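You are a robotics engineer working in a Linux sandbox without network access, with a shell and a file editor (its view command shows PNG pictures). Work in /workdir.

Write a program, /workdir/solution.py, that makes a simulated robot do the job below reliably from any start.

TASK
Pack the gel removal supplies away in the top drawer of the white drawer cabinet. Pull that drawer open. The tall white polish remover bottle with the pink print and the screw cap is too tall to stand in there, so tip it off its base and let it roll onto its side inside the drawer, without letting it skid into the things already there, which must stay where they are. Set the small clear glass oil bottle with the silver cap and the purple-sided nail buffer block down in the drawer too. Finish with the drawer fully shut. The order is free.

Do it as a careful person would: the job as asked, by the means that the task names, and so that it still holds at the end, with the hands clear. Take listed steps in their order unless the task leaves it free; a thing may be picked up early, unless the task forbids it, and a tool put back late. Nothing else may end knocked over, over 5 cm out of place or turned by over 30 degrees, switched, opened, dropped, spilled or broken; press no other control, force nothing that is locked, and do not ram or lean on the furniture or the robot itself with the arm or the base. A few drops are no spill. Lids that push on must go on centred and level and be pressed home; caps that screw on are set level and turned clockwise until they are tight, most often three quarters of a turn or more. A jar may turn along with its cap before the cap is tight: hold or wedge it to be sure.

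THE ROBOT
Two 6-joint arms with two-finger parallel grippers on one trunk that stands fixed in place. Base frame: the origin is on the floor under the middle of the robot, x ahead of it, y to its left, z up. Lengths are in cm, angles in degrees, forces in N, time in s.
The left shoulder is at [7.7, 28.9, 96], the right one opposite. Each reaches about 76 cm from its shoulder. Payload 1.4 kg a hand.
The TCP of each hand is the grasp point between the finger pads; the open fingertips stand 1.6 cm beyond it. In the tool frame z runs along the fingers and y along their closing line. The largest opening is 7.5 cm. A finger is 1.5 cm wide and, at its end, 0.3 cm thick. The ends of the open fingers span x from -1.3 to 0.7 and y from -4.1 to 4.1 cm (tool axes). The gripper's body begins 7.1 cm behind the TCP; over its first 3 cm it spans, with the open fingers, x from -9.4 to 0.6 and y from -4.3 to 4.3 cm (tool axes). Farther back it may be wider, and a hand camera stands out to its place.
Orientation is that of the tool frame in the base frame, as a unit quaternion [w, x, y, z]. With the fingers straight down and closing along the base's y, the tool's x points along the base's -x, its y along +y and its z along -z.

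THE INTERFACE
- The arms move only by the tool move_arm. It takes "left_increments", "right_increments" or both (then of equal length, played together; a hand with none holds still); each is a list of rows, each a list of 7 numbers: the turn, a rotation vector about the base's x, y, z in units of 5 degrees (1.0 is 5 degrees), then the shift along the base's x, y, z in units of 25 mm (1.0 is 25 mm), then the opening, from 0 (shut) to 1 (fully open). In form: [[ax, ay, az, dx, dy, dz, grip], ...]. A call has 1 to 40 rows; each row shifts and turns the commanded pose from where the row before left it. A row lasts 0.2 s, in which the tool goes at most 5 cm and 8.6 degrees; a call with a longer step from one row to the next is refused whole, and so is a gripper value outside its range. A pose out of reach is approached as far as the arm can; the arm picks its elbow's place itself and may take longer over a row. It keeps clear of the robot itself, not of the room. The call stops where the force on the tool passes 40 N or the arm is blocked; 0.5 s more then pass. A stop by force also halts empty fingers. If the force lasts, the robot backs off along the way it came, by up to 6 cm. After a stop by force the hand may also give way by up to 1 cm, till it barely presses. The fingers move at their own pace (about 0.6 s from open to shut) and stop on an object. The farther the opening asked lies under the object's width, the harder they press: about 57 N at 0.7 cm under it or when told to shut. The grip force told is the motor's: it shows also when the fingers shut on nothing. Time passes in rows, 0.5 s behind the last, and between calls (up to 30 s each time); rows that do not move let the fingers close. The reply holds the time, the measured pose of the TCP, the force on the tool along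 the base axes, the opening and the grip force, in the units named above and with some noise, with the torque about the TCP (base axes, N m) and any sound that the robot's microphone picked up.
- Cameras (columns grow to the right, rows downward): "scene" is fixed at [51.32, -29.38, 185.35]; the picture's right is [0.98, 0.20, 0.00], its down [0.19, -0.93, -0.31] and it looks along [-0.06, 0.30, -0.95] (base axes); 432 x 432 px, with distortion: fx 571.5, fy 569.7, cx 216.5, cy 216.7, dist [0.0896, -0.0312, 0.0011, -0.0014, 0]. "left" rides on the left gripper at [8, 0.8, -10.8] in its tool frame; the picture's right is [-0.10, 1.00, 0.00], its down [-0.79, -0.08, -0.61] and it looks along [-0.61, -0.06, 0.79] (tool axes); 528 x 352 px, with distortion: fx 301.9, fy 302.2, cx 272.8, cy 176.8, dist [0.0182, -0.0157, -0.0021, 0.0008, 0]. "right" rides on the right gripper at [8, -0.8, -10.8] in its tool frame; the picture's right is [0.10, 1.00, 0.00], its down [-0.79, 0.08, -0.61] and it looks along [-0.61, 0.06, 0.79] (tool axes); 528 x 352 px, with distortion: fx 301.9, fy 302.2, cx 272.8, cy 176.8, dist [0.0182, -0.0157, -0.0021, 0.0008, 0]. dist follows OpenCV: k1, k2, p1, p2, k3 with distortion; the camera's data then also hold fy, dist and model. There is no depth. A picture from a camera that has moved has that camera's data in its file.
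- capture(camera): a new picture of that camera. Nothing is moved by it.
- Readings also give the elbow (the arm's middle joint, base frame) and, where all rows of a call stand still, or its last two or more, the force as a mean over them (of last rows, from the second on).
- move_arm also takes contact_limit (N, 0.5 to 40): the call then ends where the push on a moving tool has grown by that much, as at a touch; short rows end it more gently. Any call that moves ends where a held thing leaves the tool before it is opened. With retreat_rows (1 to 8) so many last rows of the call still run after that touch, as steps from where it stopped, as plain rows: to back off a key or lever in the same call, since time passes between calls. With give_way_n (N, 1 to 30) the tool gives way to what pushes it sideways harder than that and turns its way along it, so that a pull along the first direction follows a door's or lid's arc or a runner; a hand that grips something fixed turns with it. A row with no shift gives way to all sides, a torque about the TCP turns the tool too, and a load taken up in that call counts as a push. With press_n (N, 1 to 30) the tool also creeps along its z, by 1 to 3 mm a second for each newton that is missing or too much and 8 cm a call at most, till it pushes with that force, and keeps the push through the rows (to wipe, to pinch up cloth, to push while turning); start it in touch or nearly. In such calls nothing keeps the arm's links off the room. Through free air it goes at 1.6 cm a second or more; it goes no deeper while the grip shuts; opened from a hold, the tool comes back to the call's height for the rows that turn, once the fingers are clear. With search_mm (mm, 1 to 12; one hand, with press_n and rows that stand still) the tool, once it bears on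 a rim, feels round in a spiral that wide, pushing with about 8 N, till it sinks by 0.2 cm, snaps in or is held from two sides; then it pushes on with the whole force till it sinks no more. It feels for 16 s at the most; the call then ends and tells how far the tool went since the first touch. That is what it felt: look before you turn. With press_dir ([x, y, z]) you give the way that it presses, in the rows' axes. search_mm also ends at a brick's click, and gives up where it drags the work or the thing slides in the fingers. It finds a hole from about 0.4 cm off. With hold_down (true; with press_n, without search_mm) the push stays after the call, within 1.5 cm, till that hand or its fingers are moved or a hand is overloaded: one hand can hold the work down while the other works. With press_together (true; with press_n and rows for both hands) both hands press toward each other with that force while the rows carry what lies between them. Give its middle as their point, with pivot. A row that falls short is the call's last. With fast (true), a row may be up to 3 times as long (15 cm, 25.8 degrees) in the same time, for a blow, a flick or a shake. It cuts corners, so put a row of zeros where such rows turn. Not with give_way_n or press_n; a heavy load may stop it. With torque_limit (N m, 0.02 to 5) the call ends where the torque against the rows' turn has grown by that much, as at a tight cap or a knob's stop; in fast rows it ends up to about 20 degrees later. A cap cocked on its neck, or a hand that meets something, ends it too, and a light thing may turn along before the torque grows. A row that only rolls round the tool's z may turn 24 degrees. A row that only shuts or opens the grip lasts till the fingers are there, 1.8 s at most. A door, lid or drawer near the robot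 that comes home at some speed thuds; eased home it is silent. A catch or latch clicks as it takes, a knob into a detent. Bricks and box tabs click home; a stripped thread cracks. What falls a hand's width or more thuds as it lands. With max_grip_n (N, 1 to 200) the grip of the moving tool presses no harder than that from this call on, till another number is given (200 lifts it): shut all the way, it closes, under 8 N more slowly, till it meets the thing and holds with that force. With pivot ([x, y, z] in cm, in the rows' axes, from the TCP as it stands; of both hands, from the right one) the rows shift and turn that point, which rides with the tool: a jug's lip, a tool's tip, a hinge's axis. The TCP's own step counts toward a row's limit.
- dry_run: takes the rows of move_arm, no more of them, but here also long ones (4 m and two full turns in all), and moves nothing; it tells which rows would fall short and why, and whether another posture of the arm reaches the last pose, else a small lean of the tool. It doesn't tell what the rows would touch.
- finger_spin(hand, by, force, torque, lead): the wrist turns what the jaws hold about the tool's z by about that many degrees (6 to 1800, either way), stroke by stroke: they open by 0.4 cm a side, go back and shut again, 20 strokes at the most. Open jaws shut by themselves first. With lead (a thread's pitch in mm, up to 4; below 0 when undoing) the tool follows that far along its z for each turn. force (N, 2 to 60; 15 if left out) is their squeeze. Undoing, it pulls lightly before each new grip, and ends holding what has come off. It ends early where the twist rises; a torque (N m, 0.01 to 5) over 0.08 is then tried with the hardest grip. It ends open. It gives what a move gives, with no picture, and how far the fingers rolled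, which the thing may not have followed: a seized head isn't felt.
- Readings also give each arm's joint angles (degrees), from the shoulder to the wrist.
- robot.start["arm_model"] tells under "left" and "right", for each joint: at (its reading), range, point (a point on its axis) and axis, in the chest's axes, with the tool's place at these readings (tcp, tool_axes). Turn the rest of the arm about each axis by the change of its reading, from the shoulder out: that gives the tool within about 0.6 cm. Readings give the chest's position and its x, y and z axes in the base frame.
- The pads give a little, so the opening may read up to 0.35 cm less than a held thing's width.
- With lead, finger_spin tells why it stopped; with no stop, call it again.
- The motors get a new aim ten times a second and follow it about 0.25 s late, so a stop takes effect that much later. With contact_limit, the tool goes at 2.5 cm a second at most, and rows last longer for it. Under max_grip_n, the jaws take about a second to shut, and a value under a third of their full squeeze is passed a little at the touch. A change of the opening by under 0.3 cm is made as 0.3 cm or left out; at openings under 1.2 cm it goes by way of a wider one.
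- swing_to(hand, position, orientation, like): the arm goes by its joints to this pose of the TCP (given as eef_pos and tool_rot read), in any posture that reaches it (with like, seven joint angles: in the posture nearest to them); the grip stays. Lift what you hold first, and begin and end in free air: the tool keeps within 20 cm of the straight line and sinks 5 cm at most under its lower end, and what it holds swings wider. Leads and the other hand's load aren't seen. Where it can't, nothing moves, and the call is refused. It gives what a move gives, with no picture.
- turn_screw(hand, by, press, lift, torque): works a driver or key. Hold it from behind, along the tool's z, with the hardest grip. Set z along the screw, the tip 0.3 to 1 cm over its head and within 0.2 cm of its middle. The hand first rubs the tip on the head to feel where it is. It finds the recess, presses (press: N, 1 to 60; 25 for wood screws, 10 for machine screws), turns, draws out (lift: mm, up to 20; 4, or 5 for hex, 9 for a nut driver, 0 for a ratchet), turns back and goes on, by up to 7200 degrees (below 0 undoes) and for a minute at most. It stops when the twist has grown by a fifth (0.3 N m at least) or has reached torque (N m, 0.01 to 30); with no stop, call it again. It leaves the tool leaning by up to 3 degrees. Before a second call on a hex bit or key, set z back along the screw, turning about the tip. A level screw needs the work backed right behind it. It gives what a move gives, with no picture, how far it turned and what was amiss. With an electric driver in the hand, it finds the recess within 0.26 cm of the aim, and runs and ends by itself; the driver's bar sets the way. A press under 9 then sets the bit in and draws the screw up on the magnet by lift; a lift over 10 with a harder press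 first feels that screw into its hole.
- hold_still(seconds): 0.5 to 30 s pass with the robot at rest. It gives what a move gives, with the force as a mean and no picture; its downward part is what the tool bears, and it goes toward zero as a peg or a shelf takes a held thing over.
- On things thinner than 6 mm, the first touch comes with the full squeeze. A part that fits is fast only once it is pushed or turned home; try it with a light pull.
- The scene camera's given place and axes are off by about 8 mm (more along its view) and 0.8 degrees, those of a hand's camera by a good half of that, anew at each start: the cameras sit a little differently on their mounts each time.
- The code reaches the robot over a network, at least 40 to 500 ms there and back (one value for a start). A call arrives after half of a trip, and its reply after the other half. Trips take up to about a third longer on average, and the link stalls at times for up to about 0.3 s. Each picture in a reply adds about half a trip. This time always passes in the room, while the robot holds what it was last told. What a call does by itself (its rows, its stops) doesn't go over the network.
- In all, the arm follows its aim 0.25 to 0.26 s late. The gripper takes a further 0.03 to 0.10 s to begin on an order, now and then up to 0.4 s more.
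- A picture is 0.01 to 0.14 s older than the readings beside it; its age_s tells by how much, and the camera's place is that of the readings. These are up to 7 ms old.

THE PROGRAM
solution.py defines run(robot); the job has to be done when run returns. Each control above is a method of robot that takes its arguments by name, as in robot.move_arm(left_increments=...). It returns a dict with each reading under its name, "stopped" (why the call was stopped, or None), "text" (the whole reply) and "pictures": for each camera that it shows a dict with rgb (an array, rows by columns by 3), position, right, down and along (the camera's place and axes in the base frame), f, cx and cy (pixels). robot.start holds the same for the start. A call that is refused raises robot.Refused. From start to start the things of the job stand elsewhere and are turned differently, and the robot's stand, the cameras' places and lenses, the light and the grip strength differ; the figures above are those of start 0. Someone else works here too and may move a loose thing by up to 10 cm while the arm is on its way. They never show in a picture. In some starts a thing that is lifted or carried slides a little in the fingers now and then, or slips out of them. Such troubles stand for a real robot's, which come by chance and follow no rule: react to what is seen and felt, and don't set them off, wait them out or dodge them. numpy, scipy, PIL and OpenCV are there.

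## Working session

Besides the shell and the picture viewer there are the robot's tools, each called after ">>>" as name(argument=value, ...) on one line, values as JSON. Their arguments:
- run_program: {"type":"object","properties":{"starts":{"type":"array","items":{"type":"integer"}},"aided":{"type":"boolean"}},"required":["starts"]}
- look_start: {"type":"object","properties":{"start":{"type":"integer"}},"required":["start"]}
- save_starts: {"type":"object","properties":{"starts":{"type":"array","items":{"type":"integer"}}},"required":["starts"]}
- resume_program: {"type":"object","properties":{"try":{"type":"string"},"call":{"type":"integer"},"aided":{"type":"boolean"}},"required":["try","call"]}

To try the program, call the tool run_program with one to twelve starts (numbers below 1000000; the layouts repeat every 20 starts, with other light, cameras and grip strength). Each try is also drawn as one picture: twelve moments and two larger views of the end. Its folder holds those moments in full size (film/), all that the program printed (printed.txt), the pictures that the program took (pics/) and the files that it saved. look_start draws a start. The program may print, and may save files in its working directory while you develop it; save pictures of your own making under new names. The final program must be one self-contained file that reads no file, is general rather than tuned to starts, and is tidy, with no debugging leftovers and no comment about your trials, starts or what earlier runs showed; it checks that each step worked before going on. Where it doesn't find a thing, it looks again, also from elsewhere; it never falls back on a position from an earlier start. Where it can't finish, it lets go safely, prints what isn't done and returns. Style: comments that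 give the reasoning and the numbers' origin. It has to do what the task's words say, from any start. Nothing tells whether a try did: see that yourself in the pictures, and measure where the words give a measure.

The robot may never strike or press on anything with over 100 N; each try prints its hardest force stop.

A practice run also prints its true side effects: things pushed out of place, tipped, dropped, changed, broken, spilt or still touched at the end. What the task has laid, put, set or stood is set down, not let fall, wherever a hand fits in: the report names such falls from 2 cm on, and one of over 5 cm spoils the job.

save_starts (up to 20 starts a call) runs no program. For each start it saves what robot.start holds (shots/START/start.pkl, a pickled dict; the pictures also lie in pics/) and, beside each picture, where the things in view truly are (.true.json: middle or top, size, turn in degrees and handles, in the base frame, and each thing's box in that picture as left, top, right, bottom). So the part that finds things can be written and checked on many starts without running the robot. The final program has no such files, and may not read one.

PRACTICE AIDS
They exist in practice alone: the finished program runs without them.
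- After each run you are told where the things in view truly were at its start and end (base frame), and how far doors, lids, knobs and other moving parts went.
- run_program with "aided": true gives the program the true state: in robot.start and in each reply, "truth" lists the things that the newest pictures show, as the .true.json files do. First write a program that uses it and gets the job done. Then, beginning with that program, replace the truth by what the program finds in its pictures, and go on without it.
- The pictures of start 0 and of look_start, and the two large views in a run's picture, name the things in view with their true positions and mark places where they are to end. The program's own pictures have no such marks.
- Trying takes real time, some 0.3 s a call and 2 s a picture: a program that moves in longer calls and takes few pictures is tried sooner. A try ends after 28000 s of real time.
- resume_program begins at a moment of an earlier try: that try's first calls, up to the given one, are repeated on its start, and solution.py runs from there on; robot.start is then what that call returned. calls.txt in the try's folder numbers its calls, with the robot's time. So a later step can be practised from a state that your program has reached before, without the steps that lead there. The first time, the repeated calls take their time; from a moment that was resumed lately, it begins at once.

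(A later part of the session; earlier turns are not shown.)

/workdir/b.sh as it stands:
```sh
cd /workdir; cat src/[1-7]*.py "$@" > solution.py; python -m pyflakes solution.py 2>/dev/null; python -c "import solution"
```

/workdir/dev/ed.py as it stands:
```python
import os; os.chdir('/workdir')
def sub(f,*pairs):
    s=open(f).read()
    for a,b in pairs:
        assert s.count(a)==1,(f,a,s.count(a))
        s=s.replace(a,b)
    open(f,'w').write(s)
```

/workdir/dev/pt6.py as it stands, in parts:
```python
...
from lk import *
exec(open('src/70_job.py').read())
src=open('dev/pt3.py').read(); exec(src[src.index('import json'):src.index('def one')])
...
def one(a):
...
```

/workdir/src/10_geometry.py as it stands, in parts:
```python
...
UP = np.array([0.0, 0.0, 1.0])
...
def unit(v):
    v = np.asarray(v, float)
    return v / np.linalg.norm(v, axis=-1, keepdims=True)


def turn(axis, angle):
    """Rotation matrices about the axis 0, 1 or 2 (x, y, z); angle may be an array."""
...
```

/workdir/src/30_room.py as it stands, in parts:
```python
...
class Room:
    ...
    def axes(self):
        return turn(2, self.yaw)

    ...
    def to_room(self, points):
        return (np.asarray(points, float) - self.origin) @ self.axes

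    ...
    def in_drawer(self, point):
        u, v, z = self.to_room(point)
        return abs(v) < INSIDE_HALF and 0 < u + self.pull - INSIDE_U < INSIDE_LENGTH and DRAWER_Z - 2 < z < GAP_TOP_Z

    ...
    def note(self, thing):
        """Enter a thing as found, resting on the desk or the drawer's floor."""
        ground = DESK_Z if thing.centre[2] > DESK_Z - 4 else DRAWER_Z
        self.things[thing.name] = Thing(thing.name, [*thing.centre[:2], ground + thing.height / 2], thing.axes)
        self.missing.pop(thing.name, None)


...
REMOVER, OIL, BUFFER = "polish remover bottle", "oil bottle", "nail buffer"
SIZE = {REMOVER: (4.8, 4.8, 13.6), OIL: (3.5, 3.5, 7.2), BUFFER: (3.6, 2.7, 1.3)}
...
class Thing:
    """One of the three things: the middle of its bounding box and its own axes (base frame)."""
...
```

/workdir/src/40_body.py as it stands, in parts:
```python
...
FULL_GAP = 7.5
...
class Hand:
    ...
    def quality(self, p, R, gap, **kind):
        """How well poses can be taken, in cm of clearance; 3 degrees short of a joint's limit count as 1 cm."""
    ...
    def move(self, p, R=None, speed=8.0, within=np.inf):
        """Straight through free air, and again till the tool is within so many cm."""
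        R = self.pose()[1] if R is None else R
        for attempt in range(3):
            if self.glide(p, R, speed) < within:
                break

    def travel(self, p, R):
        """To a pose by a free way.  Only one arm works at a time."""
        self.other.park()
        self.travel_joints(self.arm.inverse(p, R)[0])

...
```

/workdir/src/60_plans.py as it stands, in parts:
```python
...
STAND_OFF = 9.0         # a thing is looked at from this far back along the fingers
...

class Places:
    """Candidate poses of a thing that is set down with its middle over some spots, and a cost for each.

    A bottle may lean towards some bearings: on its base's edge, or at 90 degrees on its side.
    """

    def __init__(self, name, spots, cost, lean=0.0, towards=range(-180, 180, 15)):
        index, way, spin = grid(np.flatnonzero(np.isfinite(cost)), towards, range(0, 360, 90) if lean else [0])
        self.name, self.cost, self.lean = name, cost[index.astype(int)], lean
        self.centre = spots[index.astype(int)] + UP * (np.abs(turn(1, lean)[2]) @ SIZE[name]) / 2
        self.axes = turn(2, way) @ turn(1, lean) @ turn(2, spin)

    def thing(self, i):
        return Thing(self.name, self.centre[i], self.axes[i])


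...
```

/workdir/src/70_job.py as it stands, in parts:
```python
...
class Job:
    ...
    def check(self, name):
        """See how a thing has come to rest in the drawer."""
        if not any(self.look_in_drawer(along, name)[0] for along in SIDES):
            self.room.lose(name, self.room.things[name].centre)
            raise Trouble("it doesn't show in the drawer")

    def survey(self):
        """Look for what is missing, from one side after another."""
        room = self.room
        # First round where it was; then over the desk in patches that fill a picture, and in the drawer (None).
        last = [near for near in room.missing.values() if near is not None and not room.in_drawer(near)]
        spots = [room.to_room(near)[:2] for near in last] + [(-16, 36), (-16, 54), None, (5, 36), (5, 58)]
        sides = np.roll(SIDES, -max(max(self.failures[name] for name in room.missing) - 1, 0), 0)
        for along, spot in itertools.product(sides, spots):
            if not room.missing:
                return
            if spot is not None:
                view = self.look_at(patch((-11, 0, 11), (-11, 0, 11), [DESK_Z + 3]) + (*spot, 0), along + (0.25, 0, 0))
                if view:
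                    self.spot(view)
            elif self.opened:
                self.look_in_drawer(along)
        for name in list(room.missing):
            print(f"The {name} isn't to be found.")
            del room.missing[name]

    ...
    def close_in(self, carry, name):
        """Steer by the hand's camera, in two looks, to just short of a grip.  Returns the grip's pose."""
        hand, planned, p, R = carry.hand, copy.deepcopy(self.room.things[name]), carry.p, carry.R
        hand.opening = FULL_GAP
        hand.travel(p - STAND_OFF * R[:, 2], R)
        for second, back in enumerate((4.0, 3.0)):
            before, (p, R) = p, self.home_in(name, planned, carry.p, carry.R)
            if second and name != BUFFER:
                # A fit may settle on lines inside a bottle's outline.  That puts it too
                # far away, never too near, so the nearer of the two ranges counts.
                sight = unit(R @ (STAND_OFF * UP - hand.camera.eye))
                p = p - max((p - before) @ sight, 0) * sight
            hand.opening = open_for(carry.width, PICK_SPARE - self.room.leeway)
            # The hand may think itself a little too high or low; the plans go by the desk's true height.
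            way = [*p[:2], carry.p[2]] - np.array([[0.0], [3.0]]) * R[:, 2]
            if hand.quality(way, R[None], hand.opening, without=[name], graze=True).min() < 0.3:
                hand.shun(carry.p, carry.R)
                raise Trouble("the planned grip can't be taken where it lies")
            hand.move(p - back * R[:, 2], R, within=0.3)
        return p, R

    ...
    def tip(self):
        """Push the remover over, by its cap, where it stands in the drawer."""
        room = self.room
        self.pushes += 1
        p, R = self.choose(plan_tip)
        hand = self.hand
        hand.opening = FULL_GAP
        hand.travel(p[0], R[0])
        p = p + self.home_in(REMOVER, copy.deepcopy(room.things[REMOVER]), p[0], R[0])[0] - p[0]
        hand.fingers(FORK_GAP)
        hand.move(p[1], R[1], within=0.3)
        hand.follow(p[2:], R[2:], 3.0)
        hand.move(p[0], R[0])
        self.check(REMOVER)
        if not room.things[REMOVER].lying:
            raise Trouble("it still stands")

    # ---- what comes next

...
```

```bash
cd /workdir && grep -l "held thing left" runs/0[2-9]*/log.txt | while read f; do echo "== $f"; grep -B3 "SEND.*held thing left" $f | grep -v "^[0-9]* look\|^--" | cut -c1-60,150-330 | sed 's/  */ /g' | tail -3; done
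```

```text
== runs/024_start22/log.txt
444 oil 0.49 ok [-17.17 29.6 80.01] h 7.2 yaw 60 sight
454 fingers right (0, 15.0) -> 3.5 at [-17.21 29.53 79.41]
456 SEND right stopped in row 6 (right hand): the held thind): the held thing left the tool; the commanded pose is now the measured one'] at [-17.18 29.45 83.85]
== runs/025_start34/log.txt
258 touched [-0.03 0.01 -0.03] F [-0.7, 0.2, 7.0]
263 fingers left (0, 8.0) -> 2.31 at [-24.65 40.16 77.7 ] 
266 SEND left stopped in row 6 (left hand): the held thing: the held thing left the tool; the commanded pose is now the measured one'] at [-24.78 40.29 81.97]
== runs/030_start54/log.txt
219 touched [-0.05 -0.04 -0.01] F [-1.5, -0.3, 7.3]
224 fingers left (0, 8.0) -> 2.34 at [-23.64 40.3 77.49] 
228 SEND left stopped in row 7 (left hand): the held thing: the held thing left the tool; the commanded pose is now the measured one'] at [-23.62 40.33 82.49]
== runs/035_start66/log.txt
213 touched [-0.19 -0.15 0.22] F [-6.6, -9.9, 3.4]
218 fingers right (0, 8.0) -> 2.24 at [-23.98 28.19 78.42]
221 SEND right stopped in row 6 (right hand): the held thind): the held thing left the tool; the commanded pose is now the measured one'] at [-24.67 27.02 82.52]
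== runs/036_start78/log.txt
98 pol 0.51 ok [-3.36 55.21 82.23] h 13.6 yaw 8 sight 0.9
109 fingers left (0, 20.0) -> 4.19 at [-2.91 55.3 83.88] sl
117 SEND left stopped in row 22 (left hand): the held thinow 22 (left hand): the held thing left the tool; the commanded pose is now the measured one'] at [-2.94 18.48 88.77]
== runs/036_start83/log.txt
104 SEND left stopped in row 7 (left hand): the held thing: the held thing left the tool; the commanded pose is now the measured one'] at [-9.18 50.58 88.78]
104 PRINT polish remover bottle: it slipped out of the finge
106 SEND left stopped in row 7 (left hand): the held thing: the held thing left the tool; the commanded pose is now the measured one'] at [-9.07 50.65 94.79]
== runs/039_start108/log.txt
202 oil 0.48 ok [-21.21 28.67 79.28] h 7.2 yaw 58 sight
210 fingers right (0, 15.0) -> 3.48 at [-21.24 28.67 78.56
216 SEND right stopped in row 9 (right hand): the held thied in row 9 (right hand): the held thing left the tool; the commanded pose is now the measured one'] at [-14.72 20.71 84.78]
== runs/043_start101/log.txt
324 oil 0.49 ok [-15.77 54.22 79.81] h 7.2 yaw -1 sight
333 fingers left (0, 15.0) -> 3.5 at [-15.86 54.19 79.09] 
337 SEND left stopped in row 1 (left hand): the held thing: the held thing left the tool; the commanded pose is now the measured one'] at [-15.83 54.03 84.34]
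== runs/043_start107/log.txt
558 seen 0.41 [-0.02 -0.1 0.19] [ 0.45 0.34 -0.37] pull
565 fingers right (0, 30.0) -> 1.16 at [ 0.3 0.02 61.17] s
580 SEND right stopped in row 1 (right hand): the held thind): the held thing left the tool; the commanded pose is now the measured one'] at [-5.47 0.4 60.59]
== runs/043_start109/log.txt
199 oil 0.46 ok [-16.34 55.02 79.09] h 7.2 yaw -1 sight
208 fingers left (0, 15.0) -> 3.51 at [-16.2 55.13 78.63]
210 SEND left stopped in row 6 (left hand): the held thing: the held thing left the tool; the commanded pose is now the measured one'] at [-16.23 55.08 83.32]
== runs/043_start116/log.txt
272 oil 0.39 ok [-22.15 30.64 80.38] h 7.2 yaw 56 sight
281 fingers right (0, 15.0) -> 3.56 at [-22.16 30.72 79.82
287 SEND right stopped in row 12 (right hand): the held thped in row 12 (right hand): the held thing left the tool; the commanded pose is now the measured one'] at [-7.99 25.06 95.72]
== runs/043_start155/log.txt
106 pol 0.45 ok [13.65 40.33 79.01] h 4.8 yaw 22 sight 0.
113 fingers left (0, 20.0) -> 4.3 at [14.69 39.79 79.59] sla
116 SEND left stopped in row 7 (left hand): the held thing: the held thing left the tool; the commanded pose is now the measured one'] at [14.42 39.79 83.93]
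== runs/046_start120/log.txt
414 oil 0.43 ok [-21.45 31.06 79.67] h 7.2 yaw 60 sight
421 fingers right (0, 30.0) -> 3.48 at [-21.48 30.87 79.43
423 SEND right stopped in row 6 (right hand): the held thind): the held thing left the tool; the commanded pose is now the measured one'] at [-21.26 30.8 84.11]
== runs/046_start124/log.txt
305 oil 0.48 ok [-16.54 44.82 79.74] h 7.2 yaw -1 sight
313 fingers left (0, 30.0) -> 3.47 at [-16.68 44.86 78.77]
316 SEND left stopped in row 6 (left hand): the held thing: the held thing left the tool; the commanded pose is now the measured one'] at [-16.99 44.67 83.91]
== runs/046_start126/log.txt
190 touched [0.04 0.03 0.12] F [0.0, -0.2, 6.0]
195 fingers left (0, 8.0) -> 2.21 at [-17.04 32.15 77.55] 
203 SEND left stopped in row 2 (left hand): the held thingw 2 (left hand): the held thing left the tool; the commanded pose is now the measured one'] at [-23.32 28.13 85.85]
== runs/047_start131/log.txt
393 oil 0.42 ok [-21.37 35.81 79.74] h 7.2 yaw 61 sight
399 fingers right (0, 30.0) -> 3.47 at [-21.11 35.98 78.93
407 SEND right stopped in row 11 (right hand): the held thhand): the held thing left the tool; the commanded pose is now the measured one'] at [-10.74 28.63 84.95]
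== runs/047_start133/log.txt
259 pol 0.54 ok [-23.52 31.66 78.68] h 4.8 yaw -160 sig
267 fingers left (0, 20.0) -> 4.35 at [-24.57 31.21 79.32]
274 SEND left stopped in row 17 (left hand): the held thinow 17 (left hand): the held thing left the tool; the commanded pose is now the measured one'] at [-24.1 31.05 88.2 ]
== runs/047_start136/log.txt
180 oil 0.45 ok [-16.49 42.78 79.67] h 7.2 yaw -4 sight
187 fingers left (0, 30.0) -> 3.44 at [-16.58 42.79 78.6 ]
190 SEND left stopped in row 6 (left hand): the held thing: the held thing left the tool; the commanded pose is now the measured one'] at [-16.64 42.72 83.56]
== runs/047_start142/log.txt
94 oil 0.22 no [-9.92 32.81 80.09] h 7.2 yaw 9 sight 0.71
102 fingers left (0, 20.0) -> 4.38 at [-13.03 29.51 83.69]
106 SEND left stopped in row 6 (left hand): the held thing: the held thing left the tool; the commanded pose is now the measured one'] at [-13.42 29.54 88.81]
== runs/048_start133/log.txt
194 oil 0.45 ok [-12.99 40.88 80.05] h 7.2 yaw -3 sight
202 fingers left (0, 30.0) -> 3.49 at [-12.99 40.86 79.2 ]
204 SEND left stopped in row 6 (left hand): the held thing: the held thing left the tool; the commanded pose is now the measured one'] at [-13.11 40.93 84.09]
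== runs/048_start143/log.txt
551 oil 0.33 ok [-21.81 40.07 77.38] h 3.5 yaw -134 sig
558 fingers left (0, 30.0) -> 3.46 at [-21.25 40.75 77.82]
560 SEND left stopped in row 6 (left hand): the held thing: the held thing left the tool; the commanded pose is now the measured one'] at [-21.15 40.76 82.95]
== runs/048_start15/log.txt
136 pol 0.43 ok [-4.97 35.01 77.78] h 4.8 yaw -54 sight 0
143 fingers left (0, 20.0) -> 4.41 at [-5.1 33.91 78.21] sl
151 SEND left stopped in row 16 (left hand): the held thind in row 16 (left hand): the held thing left the tool; the commanded pose is now the measured one'] at [-9. 10.96 88.34]
== runs/048_start155/log.txt
106 pol 0.46 ok [13.49 40.05 79.03] h 4.8 yaw 22 sight 0.
114 fingers left (0, 20.0) -> 4.37 at [14.84 39.65 80.2 ] sl
117 SEND left stopped in row 8 (left hand): the held thing: the held thing left the tool; the commanded pose is now the measured one'] at [14.88 39.63 85.14]
```

```bash
cd /workdir && rm -rf src_bak_048 && cp -r src src_bak_048 && python - <<'E'
import sys; sys.path.insert(0,'dev')
from ed import sub
sub('src/60_plans.py',
('''class Places:
''','''def raising(hand, thing, p, R):
    """A turn about the closing line, as far as the arm allows, that lets the camera look down on a grip.

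    In a flat view, a lying bottle shows end-on and looks like a standing one.
    """
    tilt = -np.degrees(np.arcsin(R[2, 0]))
    for raised in turn(1, np.arange(tilt - 22, 7, -5)) if thing.lying else []:
        if hand.quality(p - np.outer((STAND_OFF, 4.0), (R @ raised)[:, 2]), (R @ raised)[None], FULL_GAP,
                        without=[thing.name], graze=True).min() > 1.0:
            return raised
    return np.eye(3)


class Places:
'''))
sub('src/70_job.py',
('''        hand.opening = FULL_GAP
        hand.travel(p - STAND_OFF * R[:, 2], R)
        for second, back in enumerate((4.0, 3.0)):
''','''        hand.opening, raised = FULL_GAP, raising(hand, planned, p, R)
        hand.travel(p - STAND_OFF * (R @ raised)[:, 2], R @ raised)
        for second, back in enumerate((4.0, 3.0)):
'''),
('''unit(R @ (STAND_OFF * UP - hand.camera.eye))''','''unit(R @ raised @ (STAND_OFF * UP - hand.camera.eye))'''),
('''            hand.move(p - back * R[:, 2], R, within=0.3)
''','''            axes = R if second else R @ raised
            hand.move(p - back * axes[:, 2], axes, within=0.3)
'''),
('''        hand.move(p[0], R[0])
        self.check(REMOVER)
''','''        hand.move(p[0], R[0])
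        # It is looked for where it should have fallen: its middle half a width and half a length farther in.
        fallen = room.things[REMOVER].centre + sum(SIZE[REMOVER][1:]) / 2 * room.axes[:, 0]
        room.note(Thing(REMOVER, fallen, room.axes @ turn(1, 90)))
        self.check(REMOVER)
'''),
('''        last = [near for near in room.missing.values() if near is not None and not room.in_drawer(near)]
        spots = [room.to_room(near)[:2] for near in last] + [(-16, 36), (-16, 54), None, (5, 36), (5, 58)]
''','''        last = [near for near in room.missing.values() if near is not None]
        spots = [None if room.in_drawer(near) else room.to_room(near)[:2] for near in last]
        spots += [(-16, 36), (-16, 54), None, (5, 36), (5, 58)]
'''))
E
sed -n 1,104p src/20_arm.py | grep -n "def inverse" -A32; sh b.sh dev/trace.py; cat dev/pt6.py | head -50
```

```text
57:    def inverse(self, p, R):
58-        """The joints that come nearest to a pose, and how many degrees they have to spare (0: out of reach)."""
59-        wrist = p - R @ WRIST_TO_TCP - self.foot
60-        way = bearing(wrist)
61-        M = turn(2, -way) @ R @ FLANGE.T
62-        swing = np.degrees(np.arcsin(np.clip(M[..., 1, 0], -1, 1)))
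63-        droop = np.arctan2(-M[..., 2, 0], M[..., 0, 0])
64-        roll = np.degrees(np.arctan2(-M[..., 1, 2], M[..., 1, 1]))
65-        x = np.hypot(wrist[..., 0], wrist[..., 1]) - SHOULDER_OUT - WRIST_LINK * np.cos(droop)
66-        z = wrist[..., 2] + WRIST_LINK * np.sin(droop)
67-        cosine = (x * x + z * z - UPPER_ARM ** 2 - FOREARM ** 2) / (2 * UPPER_ARM * FOREARM)
68-        bend = np.arccos(np.clip(cosine, -1, np.cos(np.radians(LEAST_BEND))))
69-        lift = np.degrees(np.arctan2(x, z) - np.arctan2(FOREARM * np.sin(bend), UPPER_ARM + FOREARM * np.cos(bend)))
70-        elbow = np.degrees(bend) + FOREARM_KINK
71-        pitch = wrap(np.degrees(droop) + 90 - lift - elbow)
72-        q = np.clip(np.stack(np.broadcast_arrays(way, lift, elbow, pitch, swing, roll), -1), JOINT_LOW, JOINT_HIGH)
73-        return q, np.minimum(q - JOINT_LOW, JOINT_HIGH - q).min(-1).round(6)
74-
75-    def balls(self, q, gap):
76-        """The arm as balls: centres, radii, and how many of the first ones are fingertips.
77-
78-        The hand's measures are those of the data sheet and of its outline in the cameras.
79-        """
80-        p, R, (shoulder, elbow, knuckle, wrist) = self.forward(q)
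81-        tips, hand = [], []
82-        for s in (-1, 1):
83-            y = s * gap / 2
84-            tips += [(x, y + s * 0.2, 1.3, 0.3) for x in (-1.0, 0.4)]
85-            tips += [(x, y + s * 0.35, 0.0, 0.4) for x in (-2.2, -1.0, 0.3)]
86-            hand += [(x, y + s * 0.6, -2.0, 0.7) for x in (-3.7, -1.9, 0.0)]
87-            hand += [(x, y + s * 0.9, -4.3, 1.0) for x in (-6.0, -3.2, -0.3)]
88-            hand += [(x, y + s * 1.2, -6.4, 1.4) for x in (-8.3, -5.6, -3.0, -0.6)]
89-        hand += [(x, y, -8.7, 1.6) for x in (-7.9, -4.4, -0.9) for y in (-3.0, 0.0, 3.0)]
# offline: whole job after a thing has fallen somewhere; args: kind(pol|oil|nai) where(desk|drawer) seeds
from lk import *
exec(open('src/70_job.py').read())
src=open('dev/pt3.py').read(); exec(src[src.index('import json'):src.index('def one')])
G=plan_carry.__globals__; G['find_mount']=lambda v,g:(np.zeros(3),0)
def fall(room,name,where,rng):
    t=room.things.pop(name)
    for _ in range(500):
        a=rng.uniform(0,360); lying=name==REMOVER or name==OIL and rng.uniform()<.7
        if where=='desk':
            far={REMOVER:rng.uniform(6,14),OIL:rng.uniform(2,8),BUFFER:rng.uniform(0,8)}[name]
            c=t.centre+far*heading(a+rng.normal()*25); c[2]=DESK_Z; u,v,_=room.to_room(c)
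            if u<DESK_U+1.5 or v<DESK_V+1.5: continue
        else: c=room.to_base([rng.uniform(-20,0),rng.uniform(-8,13),DRAWER_Z])
        x=Thing(name,c,turn(2,a)@turn(1,90*lying)); x.centre[2]+=x.height/2
        pts=x.centre+(np.stack(grid(*[np.linspace(-1,1,7)]*3),-1)*x.size/2)@x.axes.T
        if min(b.distance(pts).min() for b in room.obstacles())>0: break
    room.note(x); return '%s at %s yaw %.0f%s'%(name[:3],room.to_room(x.centre)[:2].round(1),a,' lying'*lying)
def one(a):
    kind,where,seed=a; n=seed%20; j,rng=setup(n,seed); room=j.room; out=[]; t0=time.process_time()
    name=next(x for x in SIZE if x.startswith(kind))
    c,p,R=min([plan_pull(h) for h in j.hands],key=lambda x:x[0]); room.slide(-room.to_room(p[-1])[0]-.5)
    for u,v,a,b in (17.3,-6.3,4.4,3.4),(13.4,3.9,4.2,10.3),(12.3,-6.3,3.4,4.3):
        room.contents.append(Box(room.to_base([u-room.pull,v,DRAWER_Z+1.75]),(a,b,3.5),room.yaw))
    j.opened=True
    if name!=REMOVER:
        room.note(Thing(REMOVER,room.to_base([30.3-room.pull,rng.uniform(5,11),DRAWER_Z]),room.axes@turn(1,90))); j.set_down.add(REMOVER)
    head=fall(room,name,where,rng)
    def tip():
        t=room.things[REMOVER]; room.note(Thing(REMOVER,t.centre+8*room.axes[:,0],room.axes@turn(1,90)))
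    def carry(name,c):
        j.set_down.discard(name); room.leeway=0
        ce,ax=in_tool(room.things.pop(name),c.p,c.R); p,R,cost=put_poses(c.hand,c.places,ce,ax,c.width); t=c.places.thing(cost.argmin()); room.note(t)
        if c.places.lean==35: room.note(Thing(name,t.centre+3*room.axes[:,0],room.axes@turn(1,90)))
        if room.in_drawer(t.centre): j.set_down.add(name)
        out.append('%s %s%s c%.1f'%(name[:3],c.hand.name[0],'' if room.in_drawer(t.centre) else '>desk',c.cost)+(' lean%d'%c.places.lean if c.places.lean else ''))
    def doubt(name): out.append(name[:3]+' NONE'); j.failures[name]+=2; room.leeway=min(room.leeway+.5,1.5)
    j.tip=tip; j.carry=carry; j.doubt=doubt
    if not os.environ.get('FULL'): j.cost_after=lambda *a:0
    for _ in range(14):
        s=j.next_step()
        if not s: break
        s[1]()
    left=[x[:3] for x in SIZE if not j.packed(x)]
    return bool(left),'%d/%d %s: '%(n,seed,head)+' | '.join(out)+' LEFT %s cpu %.0f'%(left,time.process_time()-t0)
if __name__=='__main__':
    with Pool(2) as P:
        bad=tot=0
        for f,r in P.imap(one,[(sys.argv[1],sys.argv[2],s) for s in eval(sys.argv[3])]):
            tot+=1; bad+=f
```

```bash
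cd /workdir && sed -i 's/np.arange(tilt - 22, 7, -5)/np.arange(tilt - 22, 10, -5)/' src/60_plans.py && sh b.sh dev/trace.py
```

```text
(no output)
```

>>> run_program(starts=[143,151,152,153,154,156,157,158,159,160,161,162], aided=true)

```text
start 143: the program ran to its end; ended at 368 s after 129 calls; force stops 0; side effects: none; picture: runs/049_start143/film.png
truly, at the start (base frame, cm): top drawer middle [78.5, -8.0, 58.9], slid to 0.0 (shut 0.0, open 41.5); polish remover bottle middle [49.9, 44.3, 82.6], turned -180.0 degrees; cuticle oil bottle middle [43.0, 44.6, 78.6], turned -90.0 degrees; nail buffer middle [43.4, 23.7, 76.6], turned 134.0 degrees; oil brush cap middle [43.0, 44.6, 80.2], turned -90.0 degrees; lid middle [49.9, 44.3, 88.7], turned -180.0 degrees; lint-free wipe middle [61.9, 36.1, 76.1], its own corners [[59.3, 39.9, 76.1], [58.6, 33.9, 76.2], [64.5, 32.4, 76.1], [65.1, 38.4, 76.2]], 100% lying open; desk towel middle [64.9, 24.1, 76.3], its own corners [[59.6, 29.6, 76.1], [59.4, 29.1, 76.3], [59.6, 29.0, 76.5], [60.0, 29.4, 76.6]], 28% lying open; lint-free wipe middle [63.5, 44.8, 76.1], its own corners [[59.7, 47.4, 76.1], [61.2, 41.5, 76.1], [67.2, 42.1, 76.1], [65.8, 48.0, 76.1]], 100% lying open
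truly, at the end (base frame, cm): top drawer middle [78.5, -8.0, 58.9], slid to 0.0 (shut 0.0, open 41.5); polish remover bottle middle [87.5, 1.6, 58.9], turned 101.0 degrees; nail buffer middle [83.9, -13.3, 57.2], turned -93.0 degrees; lint-free wipe middle [61.9, 36.1, 76.1], its own corners [[59.3, 39.9, 76.1], [58.6, 33.9, 76.2], [64.5, 32.4, 76.1], [65.1, 38.4, 76.2]], 100% lying open; lint-free wipe middle [63.5, 44.8, 76.1], its own corners [[59.7, 47.4, 76.1], [61.2, 41.5, 76.1], [67.2, 42.1, 76.1], [65.8, 48.0, 76.1]], 100% lying open; desk towel middle [64.9, 24.1, 76.3], its own corners [[59.6, 29.6, 76.1], [59.4, 29.1, 76.3], [59.6, 29.0, 76.5], [60.0, 29.4, 76.6]], 28% lying open; swatch tray middle [68.0, 60.5, 76.4], turned -90.0 degrees; sanding bit middle [71.3, 32.5, 77.6], turned to 0.0 degrees (shut 0.0, open 360.0)
truly, parts that move: top drawer slides from 0 (shut) to 415 (open) mm: 0 at the start, 0 to 311.9 on the way, 0 at the end; second drawer slides from 0 (shut) to 415 (open) mm: 0 at the start, 0 to 0 on the way, 0 at the end; sanding bit turns from 0 (shut) to 360 (open) degrees: 0 at the start, 0 to 0 on the way, 0 at the end; third drawer slides from 0 (shut) to 415 (open) mm: 0 at the start, 0 to 0 on the way, 0 at the end; fourth drawer slides from 0 (shut) to 415 (open) mm: 0 at the start, 0 to 0 on the way, 0 at the end
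All three things are in the drawer, and it is shut.

start 151: the program ran to its end; ended at 482 s after 165 calls; force stops 0; side effects: none; picture: runs/049_start151/film.png
truly, at the start (base frame, cm): top drawer middle [88.5, -28.0, 58.9], slid to 0.0 (shut 0.0, open 41.5); polish remover bottle middle [56.7, 19.3, 82.6], turned -99.0 degrees; cuticle oil bottle middle [53.0, 31.3, 78.6], turned -90.0 degrees; nail buffer middle [45.0, 17.7, 76.6], turned 174.0 degrees; lid middle [56.7, 19.3, 88.7], turned -99.0 degrees; oil brush cap middle [53.0, 31.3, 80.2], turned -90.0 degrees
truly, at the end (base frame, cm): top drawer middle [88.5, -28.0, 58.9], slid to 0.0 (shut 0.0, open 41.5); cuticle oil bottle middle [102.8, -32.2, 59.1], turned 165.0 degrees
truly, parts that move: top drawer slides from 0 (shut) to 415 (open) mm: 0 at the start, 0 to 366.2 on the way, 0 at the end; second drawer slides from 0 (shut) to 415 (open) mm: 0 at the start, 0 to 0 on the way, 0 at the end; third drawer slides from 0 (shut) to 415 (open) mm: 0 at the start, 0 to 0 on the way, 0 at the end; fourth drawer slides from 0 (shut) to 415 (open) mm: 0 at the start, 0 to 0 on the way, 0 at the end; sanding bit turns from 0 (shut) to 360 (open) degrees: 0 at the start, 0 to 0 on the way, 0 at the end
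All three things are in the drawer, and it is shut.

start 152: the program ran to its end; ended at 421 s after 151 calls; force stops 0; side effects: none; picture: runs/049_start152/film.png
truly, at the start (base frame, cm): top drawer middle [83.5, -18.0, 58.9], slid to 0.0 (shut 0.0, open 41.5); polish remover bottle middle [45.4, 22.2, 82.6], turned -27.0 degrees; cuticle oil bottle middle [53.0, 23.0, 78.6], turned -90.0 degrees; nail buffer middle [50.1, 13.1, 76.6], turned -107.0 degrees; lid middle [45.4, 22.2, 88.7], turned -27.0 degrees; oil brush cap middle [53.0, 23.0, 80.2], turned -90.0 degrees
truly, at the end (base frame, cm): top drawer middle [83.5, -18.0, 58.9], slid to 0.0 (shut 0.0, open 41.5); cuticle oil bottle middle [97.4, -19.2, 59.1], turned 91.0 degrees; lint-free wipe middle [68.5, 34.8, 76.1], its own corners [[64.7, 37.4, 76.1], [66.2, 31.5, 76.1], [72.2, 32.1, 76.1], [70.8, 38.0, 76.1]], 100% lying open; swatch stick middle [70.5, 50.3, 76.5], turned 86.0 degrees; lint-free wipe middle [66.9, 26.1, 76.1], its own corners [[64.2, 29.9, 76.1], [63.6, 23.9, 76.2], [69.5, 22.4, 76.1], [70.1, 28.4, 76.2]], 100% lying open
truly, parts that move: top drawer slides from 0 (shut) to 415 (open) mm: 0 at the start, 0 to 356.2 on the way, 0 at the end; second drawer slides from 0 (shut) to 415 (open) mm: 0 at the start, 0 to 0 on the way, 0 at the end; third drawer slides from 0 (shut) to 415 (open) mm: 0 at the start, 0 to 0 on the way, 0 at the end; fourth drawer slides from 0 (shut) to 415 (open) mm: 0 at the start, 0 to 0 on the way, 0 at the end; sanding bit turns from 0 (shut) to 360 (open) degrees: 0 at the start, 0 to 0 on the way, 0 at the end
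All three things are in the drawer, and it is shut.

start 153: the program ran to its end; ended at 383 s after 134 calls; force stops 0; side effects: none; picture: runs/049_start153/film.png
truly, at the start (base frame, cm): top drawer middle [83.5, -8.0, 58.9], slid to 0.0 (shut 0.0, open 41.5); polish remover bottle middle [51.1, 23.0, 82.6], turned 132.0 degrees; cuticle oil bottle middle [51.1, 33.0, 78.6], turned -90.0 degrees; nail buffer middle [38.7, 27.4, 76.6], turned -63.0 degrees; lid middle [51.1, 23.0, 88.7], turned 132.0 degrees; oil brush cap middle [51.1, 33.0, 80.2], turned -90.0 degrees
truly, at the end (base frame, cm): top drawer middle [83.5, -8.0, 58.9], slid to 0.0 (shut 0.0, open 41.5); cuticle oil bottle middle [87.0, -6.4, 59.1], turned -121.0 degrees; nail buffer middle [90.8, -14.1, 57.2], turned -91.0 degrees; lint-free wipe middle [66.9, 36.1, 76.1], its own corners [[64.3, 39.9, 76.1], [63.6, 33.9, 76.2], [69.5, 32.4, 76.1], [70.1, 38.4, 76.2]], 100% lying open; lint-free wipe middle [68.5, 44.8, 76.1], its own corners [[64.7, 47.4, 76.1], [66.2, 41.5, 76.1], [72.2, 42.1, 76.1], [70.8, 48.0, 76.1]], 100% lying open
truly, parts that move: top drawer slides from 0 (shut) to 415 (open) mm: 0 at the start, 0 to 360.2 on the way, 0 at the end; second drawer slides from 0 (shut) to 415 (open) mm: 0 at the start, 0 to 0 on the way, 0 at the end; third drawer slides from 0 (shut) to 415 (open) mm: 0 at the start, 0 to 0 on the way, 0 at the end; fourth drawer slides from 0 (shut) to 415 (open) mm: 0 at the start, 0 to 0 on the way, 0 at the end; sanding bit turns from 0 (shut) to 360 (open) degrees: 0 at the start, 0 to 0 on the way, 0 at the end
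All three things are in the drawer, and it is shut.

start 154: the program ran to its end; ended at 349 s after 127 calls; force stops 0; side effects: none; picture: runs/049_start154/film.png
truly, at the start (base frame, cm): top drawer middle [83.5, -8.0, 58.9], slid to 0.0 (shut 0.0, open 41.5); polish remover bottle middle [56.4, 31.3, 82.6], turned 12.0 degrees; cuticle oil bottle middle [48.0, 45.8, 78.6], turned -90.0 degrees; nail buffer middle [40.7, 32.2, 76.6], turned 155.0 degrees; lid middle [56.4, 31.3, 88.7], turned 12.0 degrees; oil brush cap middle [48.0, 45.8, 80.2], turned -90.0 degrees; lint-free wipe middle [66.9, 36.1, 76.1], its own corners [[64.3, 39.9, 76.1], [63.6, 33.9, 76.2], [69.5, 32.4, 76.1], [70.1, 38.4, 76.2]], 100% lying open; desk towel middle [69.9, 24.1, 76.3], its own corners [[64.6, 29.6, 76.1], [64.4, 29.1, 76.3], [64.6, 29.0, 76.5], [65.0, 29.4, 76.6]], 28% lying open
truly, at the end (base frame, cm): top drawer middle [83.4, -8.0, 58.9], slid to 0.07 (shut 0.0, open 41.5); cuticle oil bottle middle [88.0, -5.8, 59.1], turned -119.0 degrees; nail buffer middle [90.0, -13.9, 57.2], turned -88.0 degrees; lint-free wipe middle [66.9, 36.1, 76.1], its own corners [[64.3, 39.9, 76.1], [63.6, 33.9, 76.2], [69.5, 32.4, 76.1], [70.1, 38.4, 76.2]], 100% lying open; lint-free wipe middle [68.5, 44.8, 76.1], its own corners [[64.7, 47.4, 76.1], [66.2, 41.5, 76.1], [72.2, 42.1, 76.1], [70.8, 48.0, 76.1]], 100% lying open
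truly, parts that move: top drawer slides from 0 (shut) to 415 (open) mm: 0 at the start, 0 to 356.3 on the way, 0.7 at the end; second drawer slides from 0 (shut) to 415 (open) mm: 0 at the start, 0 to 0 on the way, 0 at the end; third drawer slides from 0 (shut) to 415 (open) mm: 0 at the start, 0 to 0 on the way, 0 at the end; fourth drawer slides from 0 (shut) to 415 (open) mm: 0 at the start, 0 to 0 on the way, 0 at the end; sanding bit turns from 0 (shut) to 360 (open) degrees: 0 at the start, 0 to 0 on the way, 0 at the end
All three things are in the drawer, and it is shut.

start 156: the program ran to its end; ended at 373 s after 138 calls; force stops 0; side effects: none; picture: runs/049_start156/film.png
truly, at the start (base frame, cm): top drawer middle [83.5, -8.0, 58.9], slid to 0.0 (shut 0.0, open 41.5); polish remover bottle middle [52.9, 22.1, 82.6], turned -143.0 degrees; cuticle oil bottle middle [48.0, 35.6, 78.6], turned -90.0 degrees; nail buffer middle [44.4, 27.8, 76.6], turned 87.0 degrees; lid middle [52.9, 22.1, 88.7], turned -143.0 degrees; oil brush cap middle [48.0, 35.6, 80.2], turned -90.0 degrees
truly, at the end (base frame, cm): top drawer middle [83.5, -8.0, 58.9], slid to 0.0 (shut 0.0, open 41.5); nail buffer middle [91.0, -13.8, 57.2], turned -90.0 degrees; lint-free wipe middle [66.9, 36.1, 76.1], its own corners [[64.2, 39.9, 76.1], [63.6, 33.9, 76.2], [69.5, 32.4, 76.1], [70.1, 38.4, 76.2]], 100% lying open; lint-free wipe middle [68.5, 44.8, 76.1], its own corners [[64.7, 47.4, 76.1], [66.1, 41.5, 76.1], [72.2, 42.2, 76.1], [70.8, 48.0, 76.1]], 100% lying open
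truly, parts that move: top drawer slides from 0 (shut) to 415 (open) mm: 0 at the start, 0 to 361.7 on the way, 0 at the end; second drawer slides from 0 (shut) to 415 (open) mm: 0 at the start, 0 to 0 on the way, 0 at the end; third drawer slides from 0 (shut) to 415 (open) mm: 0 at the start, 0 to 0 on the way, 0 at the end; fourth drawer slides from 0 (shut) to 415 (open) mm: 0 at the start, 0 to 0 on the way, 0 at the end; sanding bit turns from 0 (shut) to 360 (open) degrees: 0 at the start, 0 to 0 on the way, 0 at the end
nail buffer: it doesn't lie as thought
All three things are in the drawer, and it is shut.

start 157: the program ran to its end; ended at 494 s after 175 calls; force stops 0; side effects: none; picture: runs/049_start157/film.png
truly, at the start (base frame, cm): top drawer middle [83.5, -18.0, 58.9], slid to 0.0 (shut 0.0, open 41.5); polish remover bottle middle [46.6, 27.9, 82.6], turned -12.0 degrees; cuticle oil bottle middle [48.0, 33.9, 78.6], turned -90.0 degrees; nail buffer middle [54.3, 20.5, 76.6], turned -165.0 degrees; lid middle [46.6, 27.9, 88.7], turned -12.0 degrees; oil brush cap middle [48.0, 33.9, 80.2], turned -90.0 degrees
truly, at the end (base frame, cm): top drawer middle [83.5, -18.0, 58.9], slid to 0.0 (shut 0.0, open 41.5); polish remover bottle middle [94.7, -9.5, 58.9], turned 93.0 degrees; cuticle oil bottle middle [96.4, -19.0, 59.1], turned -89.0 degrees; lint-free wipe middle [68.5, 34.8, 76.1], its own corners [[64.7, 37.4, 76.1], [66.2, 31.5, 76.1], [72.2, 32.1, 76.1], [70.8, 38.0, 76.1]], 100% lying open; lint-free wipe middle [66.9, 26.1, 76.1], its own corners [[64.2, 29.9, 76.1], [63.6, 23.9, 76.2], [69.5, 22.4, 76.1], [70.1, 28.4, 76.2]], 100% lying open; swatch stick middle [70.5, 50.3, 76.5], turned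 86.0 degrees
truly, parts that move: top drawer slides from 0 (shut) to 415 (open) mm: 0 at the start, 0 to 361.1 on the way, 0 at the end; second drawer slides from 0 (shut) to 415 (open) mm: 0 at the start, 0 to 0 on the way, 0 at the end; third drawer slides from 0 (shut) to 415 (open) mm: 0 at the start, 0 to 0 on the way, 0 at the end; fourth drawer slides from 0 (shut) to 415 (open) mm: 0 at the start, 0 to 0 on the way, 0 at the end; sanding bit turns from 0 (shut) to 360 (open) degrees: 0 at the start, 0 to 0 on the way, 0 at the end
oil bottle: it slipped out of the fingers
All three things are in the drawer, and it is shut.

start 158: the program ran to its end; ended at 500 s after 160 calls; force stops 0; side effects: none; picture: runs/049_start158/film.png
truly, at the start (base frame, cm): top drawer middle [83.5, -18.0, 58.9], slid to 0.0 (shut 0.0, open 41.5); polish remover bottle middle [59.5, 38.7, 82.6], turned 180.0 degrees; cuticle oil bottle middle [48.0, 41.3, 78.6], turned -90.0 degrees; nail buffer middle [50.7, 29.2, 76.6], turned 106.0 degrees; oil brush cap middle [48.0, 41.3, 80.2], turned -90.0 degrees; lid middle [59.5, 38.7, 88.7], turned 180.0 degrees
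truly, at the end (base frame, cm): top drawer middle [83.5, -18.0, 58.9], slid to 0.0 (shut 0.0, open 41.5); cuticle oil bottle middle [95.3, -22.6, 59.1], turned 180.0 degrees; lint-free wipe middle [68.5, 34.8, 76.1], its own corners [[64.7, 37.4, 76.1], [66.2, 31.5, 76.1], [72.2, 32.1, 76.1], [70.8, 38.0, 76.1]], 100% lying open; lint-free wipe middle [66.9, 26.1, 76.1], its own corners [[64.2, 29.9, 76.1], [63.6, 23.9, 76.2], [69.5, 22.4, 76.1], [70.1, 28.4, 76.2]], 100% lying open; swatch stick middle [70.5, 50.3, 76.5], turned 86.0 degrees
truly, parts that move: top drawer slides from 0 (shut) to 415 (open) mm: 0 at the start, 0 to 359.7 on the way, 0 at the end; second drawer slides from 0 (shut) to 415 (open) mm: 0 at the start, 0 to 0 on the way, 0 at the end; third drawer slides from 0 (shut) to 415 (open) mm: 0 at the start, 0 to 0 on the way, 0 at the end; fourth drawer slides from 0 (shut) to 415 (open) mm: 0 at the start, 0 to 0 on the way, 0 at the end; sanding bit turns from 0 (shut) to 360 (open) degrees: 0 at the start, 0 to 0 on the way, 0 at the end
oil bottle: the left arm was stopped: stopped in row 12 (left hand): the held thing left the tool; the commanded pose is
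All three things are in the drawer, and it is shut.

start 159: the program ran to its end; ended at 393 s after 125 calls; force stops 0; side effects: none; picture: runs/049_start159/film.png
truly, at the start (base frame, cm): top drawer middle [83.5, -18.0, 58.9], slid to 0.0 (shut 0.0, open 41.5); polish remover bottle middle [54.5, 21.0, 82.6], turned -110.0 degrees; cuticle oil bottle middle [44.0, 23.0, 78.6], turned -90.0 degrees; nail buffer middle [42.2, 14.7, 76.6], turned 74.0 degrees; oil brush cap middle [44.0, 23.0, 80.2], turned -90.0 degrees; lid middle [54.5, 21.0, 88.7], turned -110.0 degrees
truly, at the end (base frame, cm): top drawer middle [83.5, -18.0, 58.9], slid to 0.0 (shut 0.0, open 41.5); polish remover bottle middle [95.7, -11.7, 58.9], turned -91.0 degrees; cuticle oil bottle middle [97.5, -20.5, 59.1], turned 92.0 degrees; lint-free wipe middle [68.5, 34.8, 76.1], its own corners [[64.7, 37.4, 76.1], [66.2, 31.5, 76.1], [72.2, 32.1, 76.1], [70.8, 38.0, 76.1]], 100% lying open; lint-free wipe middle [66.9, 26.1, 76.1], its own corners [[64.2, 29.9, 76.1], [63.6, 23.9, 76.2], [69.5, 22.4, 76.1], [70.1, 28.4, 76.2]], 100% lying open; swatch stick middle [70.5, 50.3, 76.5], turned 86.0 degrees
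truly, parts that move: top drawer slides from 0 (shut) to 415 (open) mm: 0 at the start, 0 to 367.5 on the way, 0 at the end; second drawer slides from 0 (shut) to 415 (open) mm: 0 at the start, 0 to 0 on the way, 0 at the end; third drawer slides from 0 (shut) to 415 (open) mm: 0 at the start, 0 to 0 on the way, 0 at the end; fourth drawer slides from 0 (shut) to 415 (open) mm: 0 at the start, 0 to 0 on the way, 0 at the end; sanding bit turns from 0 (shut) to 360 (open) degrees: 0 at the start, 0 to 0 on the way, 0 at the end
All three things are in the drawer, and it is shut.

start 160: the program ran to its end; ended at 378 s after 130 calls; force stops 0; side effects: none; picture: runs/049_start160/film.png
truly, at the start (base frame, cm): top drawer middle [83.5, -18.0, 58.9], slid to 0.0 (shut 0.0, open 41.5); polish remover bottle middle [56.3, 26.4, 82.6], turned 173.0 degrees; cuticle oil bottle middle [48.0, 26.7, 78.6], turned -90.0 degrees; nail buffer middle [43.4, 18.3, 76.6], turned -159.0 degrees; oil brush cap middle [48.0, 26.7, 80.2], turned -90.0 degrees; lid middle [56.3, 26.4, 88.7], turned 173.0 degrees
truly, at the end (base frame, cm): top drawer middle [83.5, -18.0, 58.9], slid to 0.0 (shut 0.0, open 41.5); cuticle oil bottle middle [87.9, -18.0, 59.1], turned 75.0 degrees; lint-free wipe middle [68.5, 34.8, 76.1], its own corners [[64.7, 37.4, 76.1], [66.2, 31.5, 76.1], [72.2, 32.1, 76.1], [70.8, 38.0, 76.1]], 100% lying open; lint-free wipe middle [66.9, 26.1, 76.1], its own corners [[64.2, 29.9, 76.1], [63.6, 23.9, 76.2], [69.5, 22.4, 76.1], [70.1, 28.4, 76.2]], 100% lying open; swatch stick middle [70.5, 50.3, 76.5], turned 86.0 degrees
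truly, parts that move: top drawer slides from 0 (shut) to 415 (open) mm: 0 at the start, 0 to 363.2 on the way, 0 at the end; second drawer slides from 0 (shut) to 415 (open) mm: 0 at the start, 0 to 0 on the way, 0 at the end; third drawer slides from 0 (shut) to 415 (open) mm: 0 at the start, 0 to 0 on the way, 0 at the end; fourth drawer slides from 0 (shut) to 415 (open) mm: 0 at the start, 0 to 0 on the way, 0 at the end; sanding bit turns from 0 (shut) to 360 (open) degrees: 0 at the start, 0 to 0 on the way, 0 at the end
All three things are in the drawer, and it is shut.

start 161: the program ran to its end; ended at 531 s after 178 calls; force stops 0; side effects: none; picture: runs/049_start161/film.png
truly, at the start (base frame, cm): top drawer middle [83.5, -18.0, 58.9], slid to 0.0 (shut 0.0, open 41.5); polish remover bottle middle [61.9, 33.4, 82.6], turned -100.0 degrees; cuticle oil bottle middle [48.0, 36.8, 78.6], turned -90.0 degrees; nail buffer middle [42.3, 31.9, 76.6], turned 78.0 degrees; oil brush cap middle [48.0, 36.8, 80.2], turned -90.0 degrees; lid middle [61.9, 33.4, 88.7], turned -100.0 degrees
truly, at the end (base frame, cm): top drawer middle [83.5, -18.0, 58.9], slid to 0.0 (shut 0.0, open 41.5); cuticle oil bottle middle [96.0, -21.0, 59.1], turned 95.0 degrees; lint-free wipe middle [68.5, 34.8, 76.1], its own corners [[64.7, 37.4, 76.1], [66.2, 31.5, 76.1], [72.2, 32.1, 76.1], [70.8, 38.0, 76.1]], 100% lying open; lint-free wipe middle [66.9, 26.1, 76.1], its own corners [[64.2, 29.9, 76.1], [63.6, 23.9, 76.2], [69.5, 22.4, 76.1], [70.1, 28.4, 76.2]], 100% lying open; swatch stick middle [70.5, 50.3, 76.5], turned 86.0 degrees
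truly, parts that move: top drawer slides from 0 (shut) to 415 (open) mm: 0 at the start, 0 to 361.6 on the way, 0 at the end; second drawer slides from 0 (shut) to 415 (open) mm: 0 at the start, 0 to 0 on the way, 0 at the end; third drawer slides from 0 (shut) to 415 (open) mm: 0 at the start, 0 to 0 on the way, 0 at the end; fourth drawer slides from 0 (shut) to 415 (open) mm: 0 at the start, 0 to 0 on the way, 0 at the end; sanding bit turns from 0 (shut) to 360 (open) degrees: 0 at the start, 0 to 0 on the way, 0 at the end
nail buffer: the right arm was stopped: stopped in row 9 (right hand): the held thing left the tool; the commanded pose 
All three things are in the drawer, and it is shut.

start 162: the program ran to its end; ended at 488 s after 161 calls; force stops 0; side effects: none; picture: runs/049_start162/film.png
truly, at the start (base frame, cm): top drawer middle [83.5, -13.0, 58.9], slid to 0.0 (shut 0.0, open 41.5); polish remover bottle middle [50.9, 16.7, 82.6], turned -157.0 degrees; cuticle oil bottle middle [48.0, 24.5, 78.6], turned -90.0 degrees; nail buffer middle [38.7, 21.5, 76.6], turned 168.0 degrees; lid middle [50.9, 16.7, 88.7], turned -157.0 degrees; oil brush cap middle [48.0, 24.5, 80.2], turned -90.0 degrees
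truly, at the end (base frame, cm): top drawer middle [83.5, -13.0, 58.9], slid to 0.0 (shut 0.0, open 41.5); polish remover bottle middle [94.0, -7.2, 58.9], turned -103.0 degrees; cuticle oil bottle middle [98.3, -19.3, 59.1], turned 89.0 degrees; lint-free wipe middle [68.5, 39.8, 76.1], its own corners [[64.7, 42.4, 76.1], [66.2, 36.5, 76.1], [72.2, 37.1, 76.1], [70.8, 43.0, 76.1]], 100% lying open; lint-free wipe middle [66.9, 31.1, 76.1], its own corners [[64.3, 34.9, 76.1], [63.6, 28.9, 76.2], [69.5, 27.4, 76.1], [70.1, 33.4, 76.2]], 100% lying open
truly, parts that move: top drawer slides from 0 (shut) to 415 (open) mm: 0 at the start, 0 to 369.4 on the way, 0 at the end; second drawer slides from 0 (shut) to 415 (open) mm: 0 at the start, 0 to 0 on the way, 0 at the end; third drawer slides from 0 (shut) to 415 (open) mm: 0 at the start, 0 to 0 on the way, 0 at the end; fourth drawer slides from 0 (shut) to 415 (open) mm: 0 at the start, 0 to 0 on the way, 0 at the end; sanding bit turns from 0 (shut) to 360 (open) degrees: 0 at the start, 0 to 0 on the way, 0 at the end
oil bottle: it slipped out of the fingers
All three things are in the drawer, and it is shut.
```

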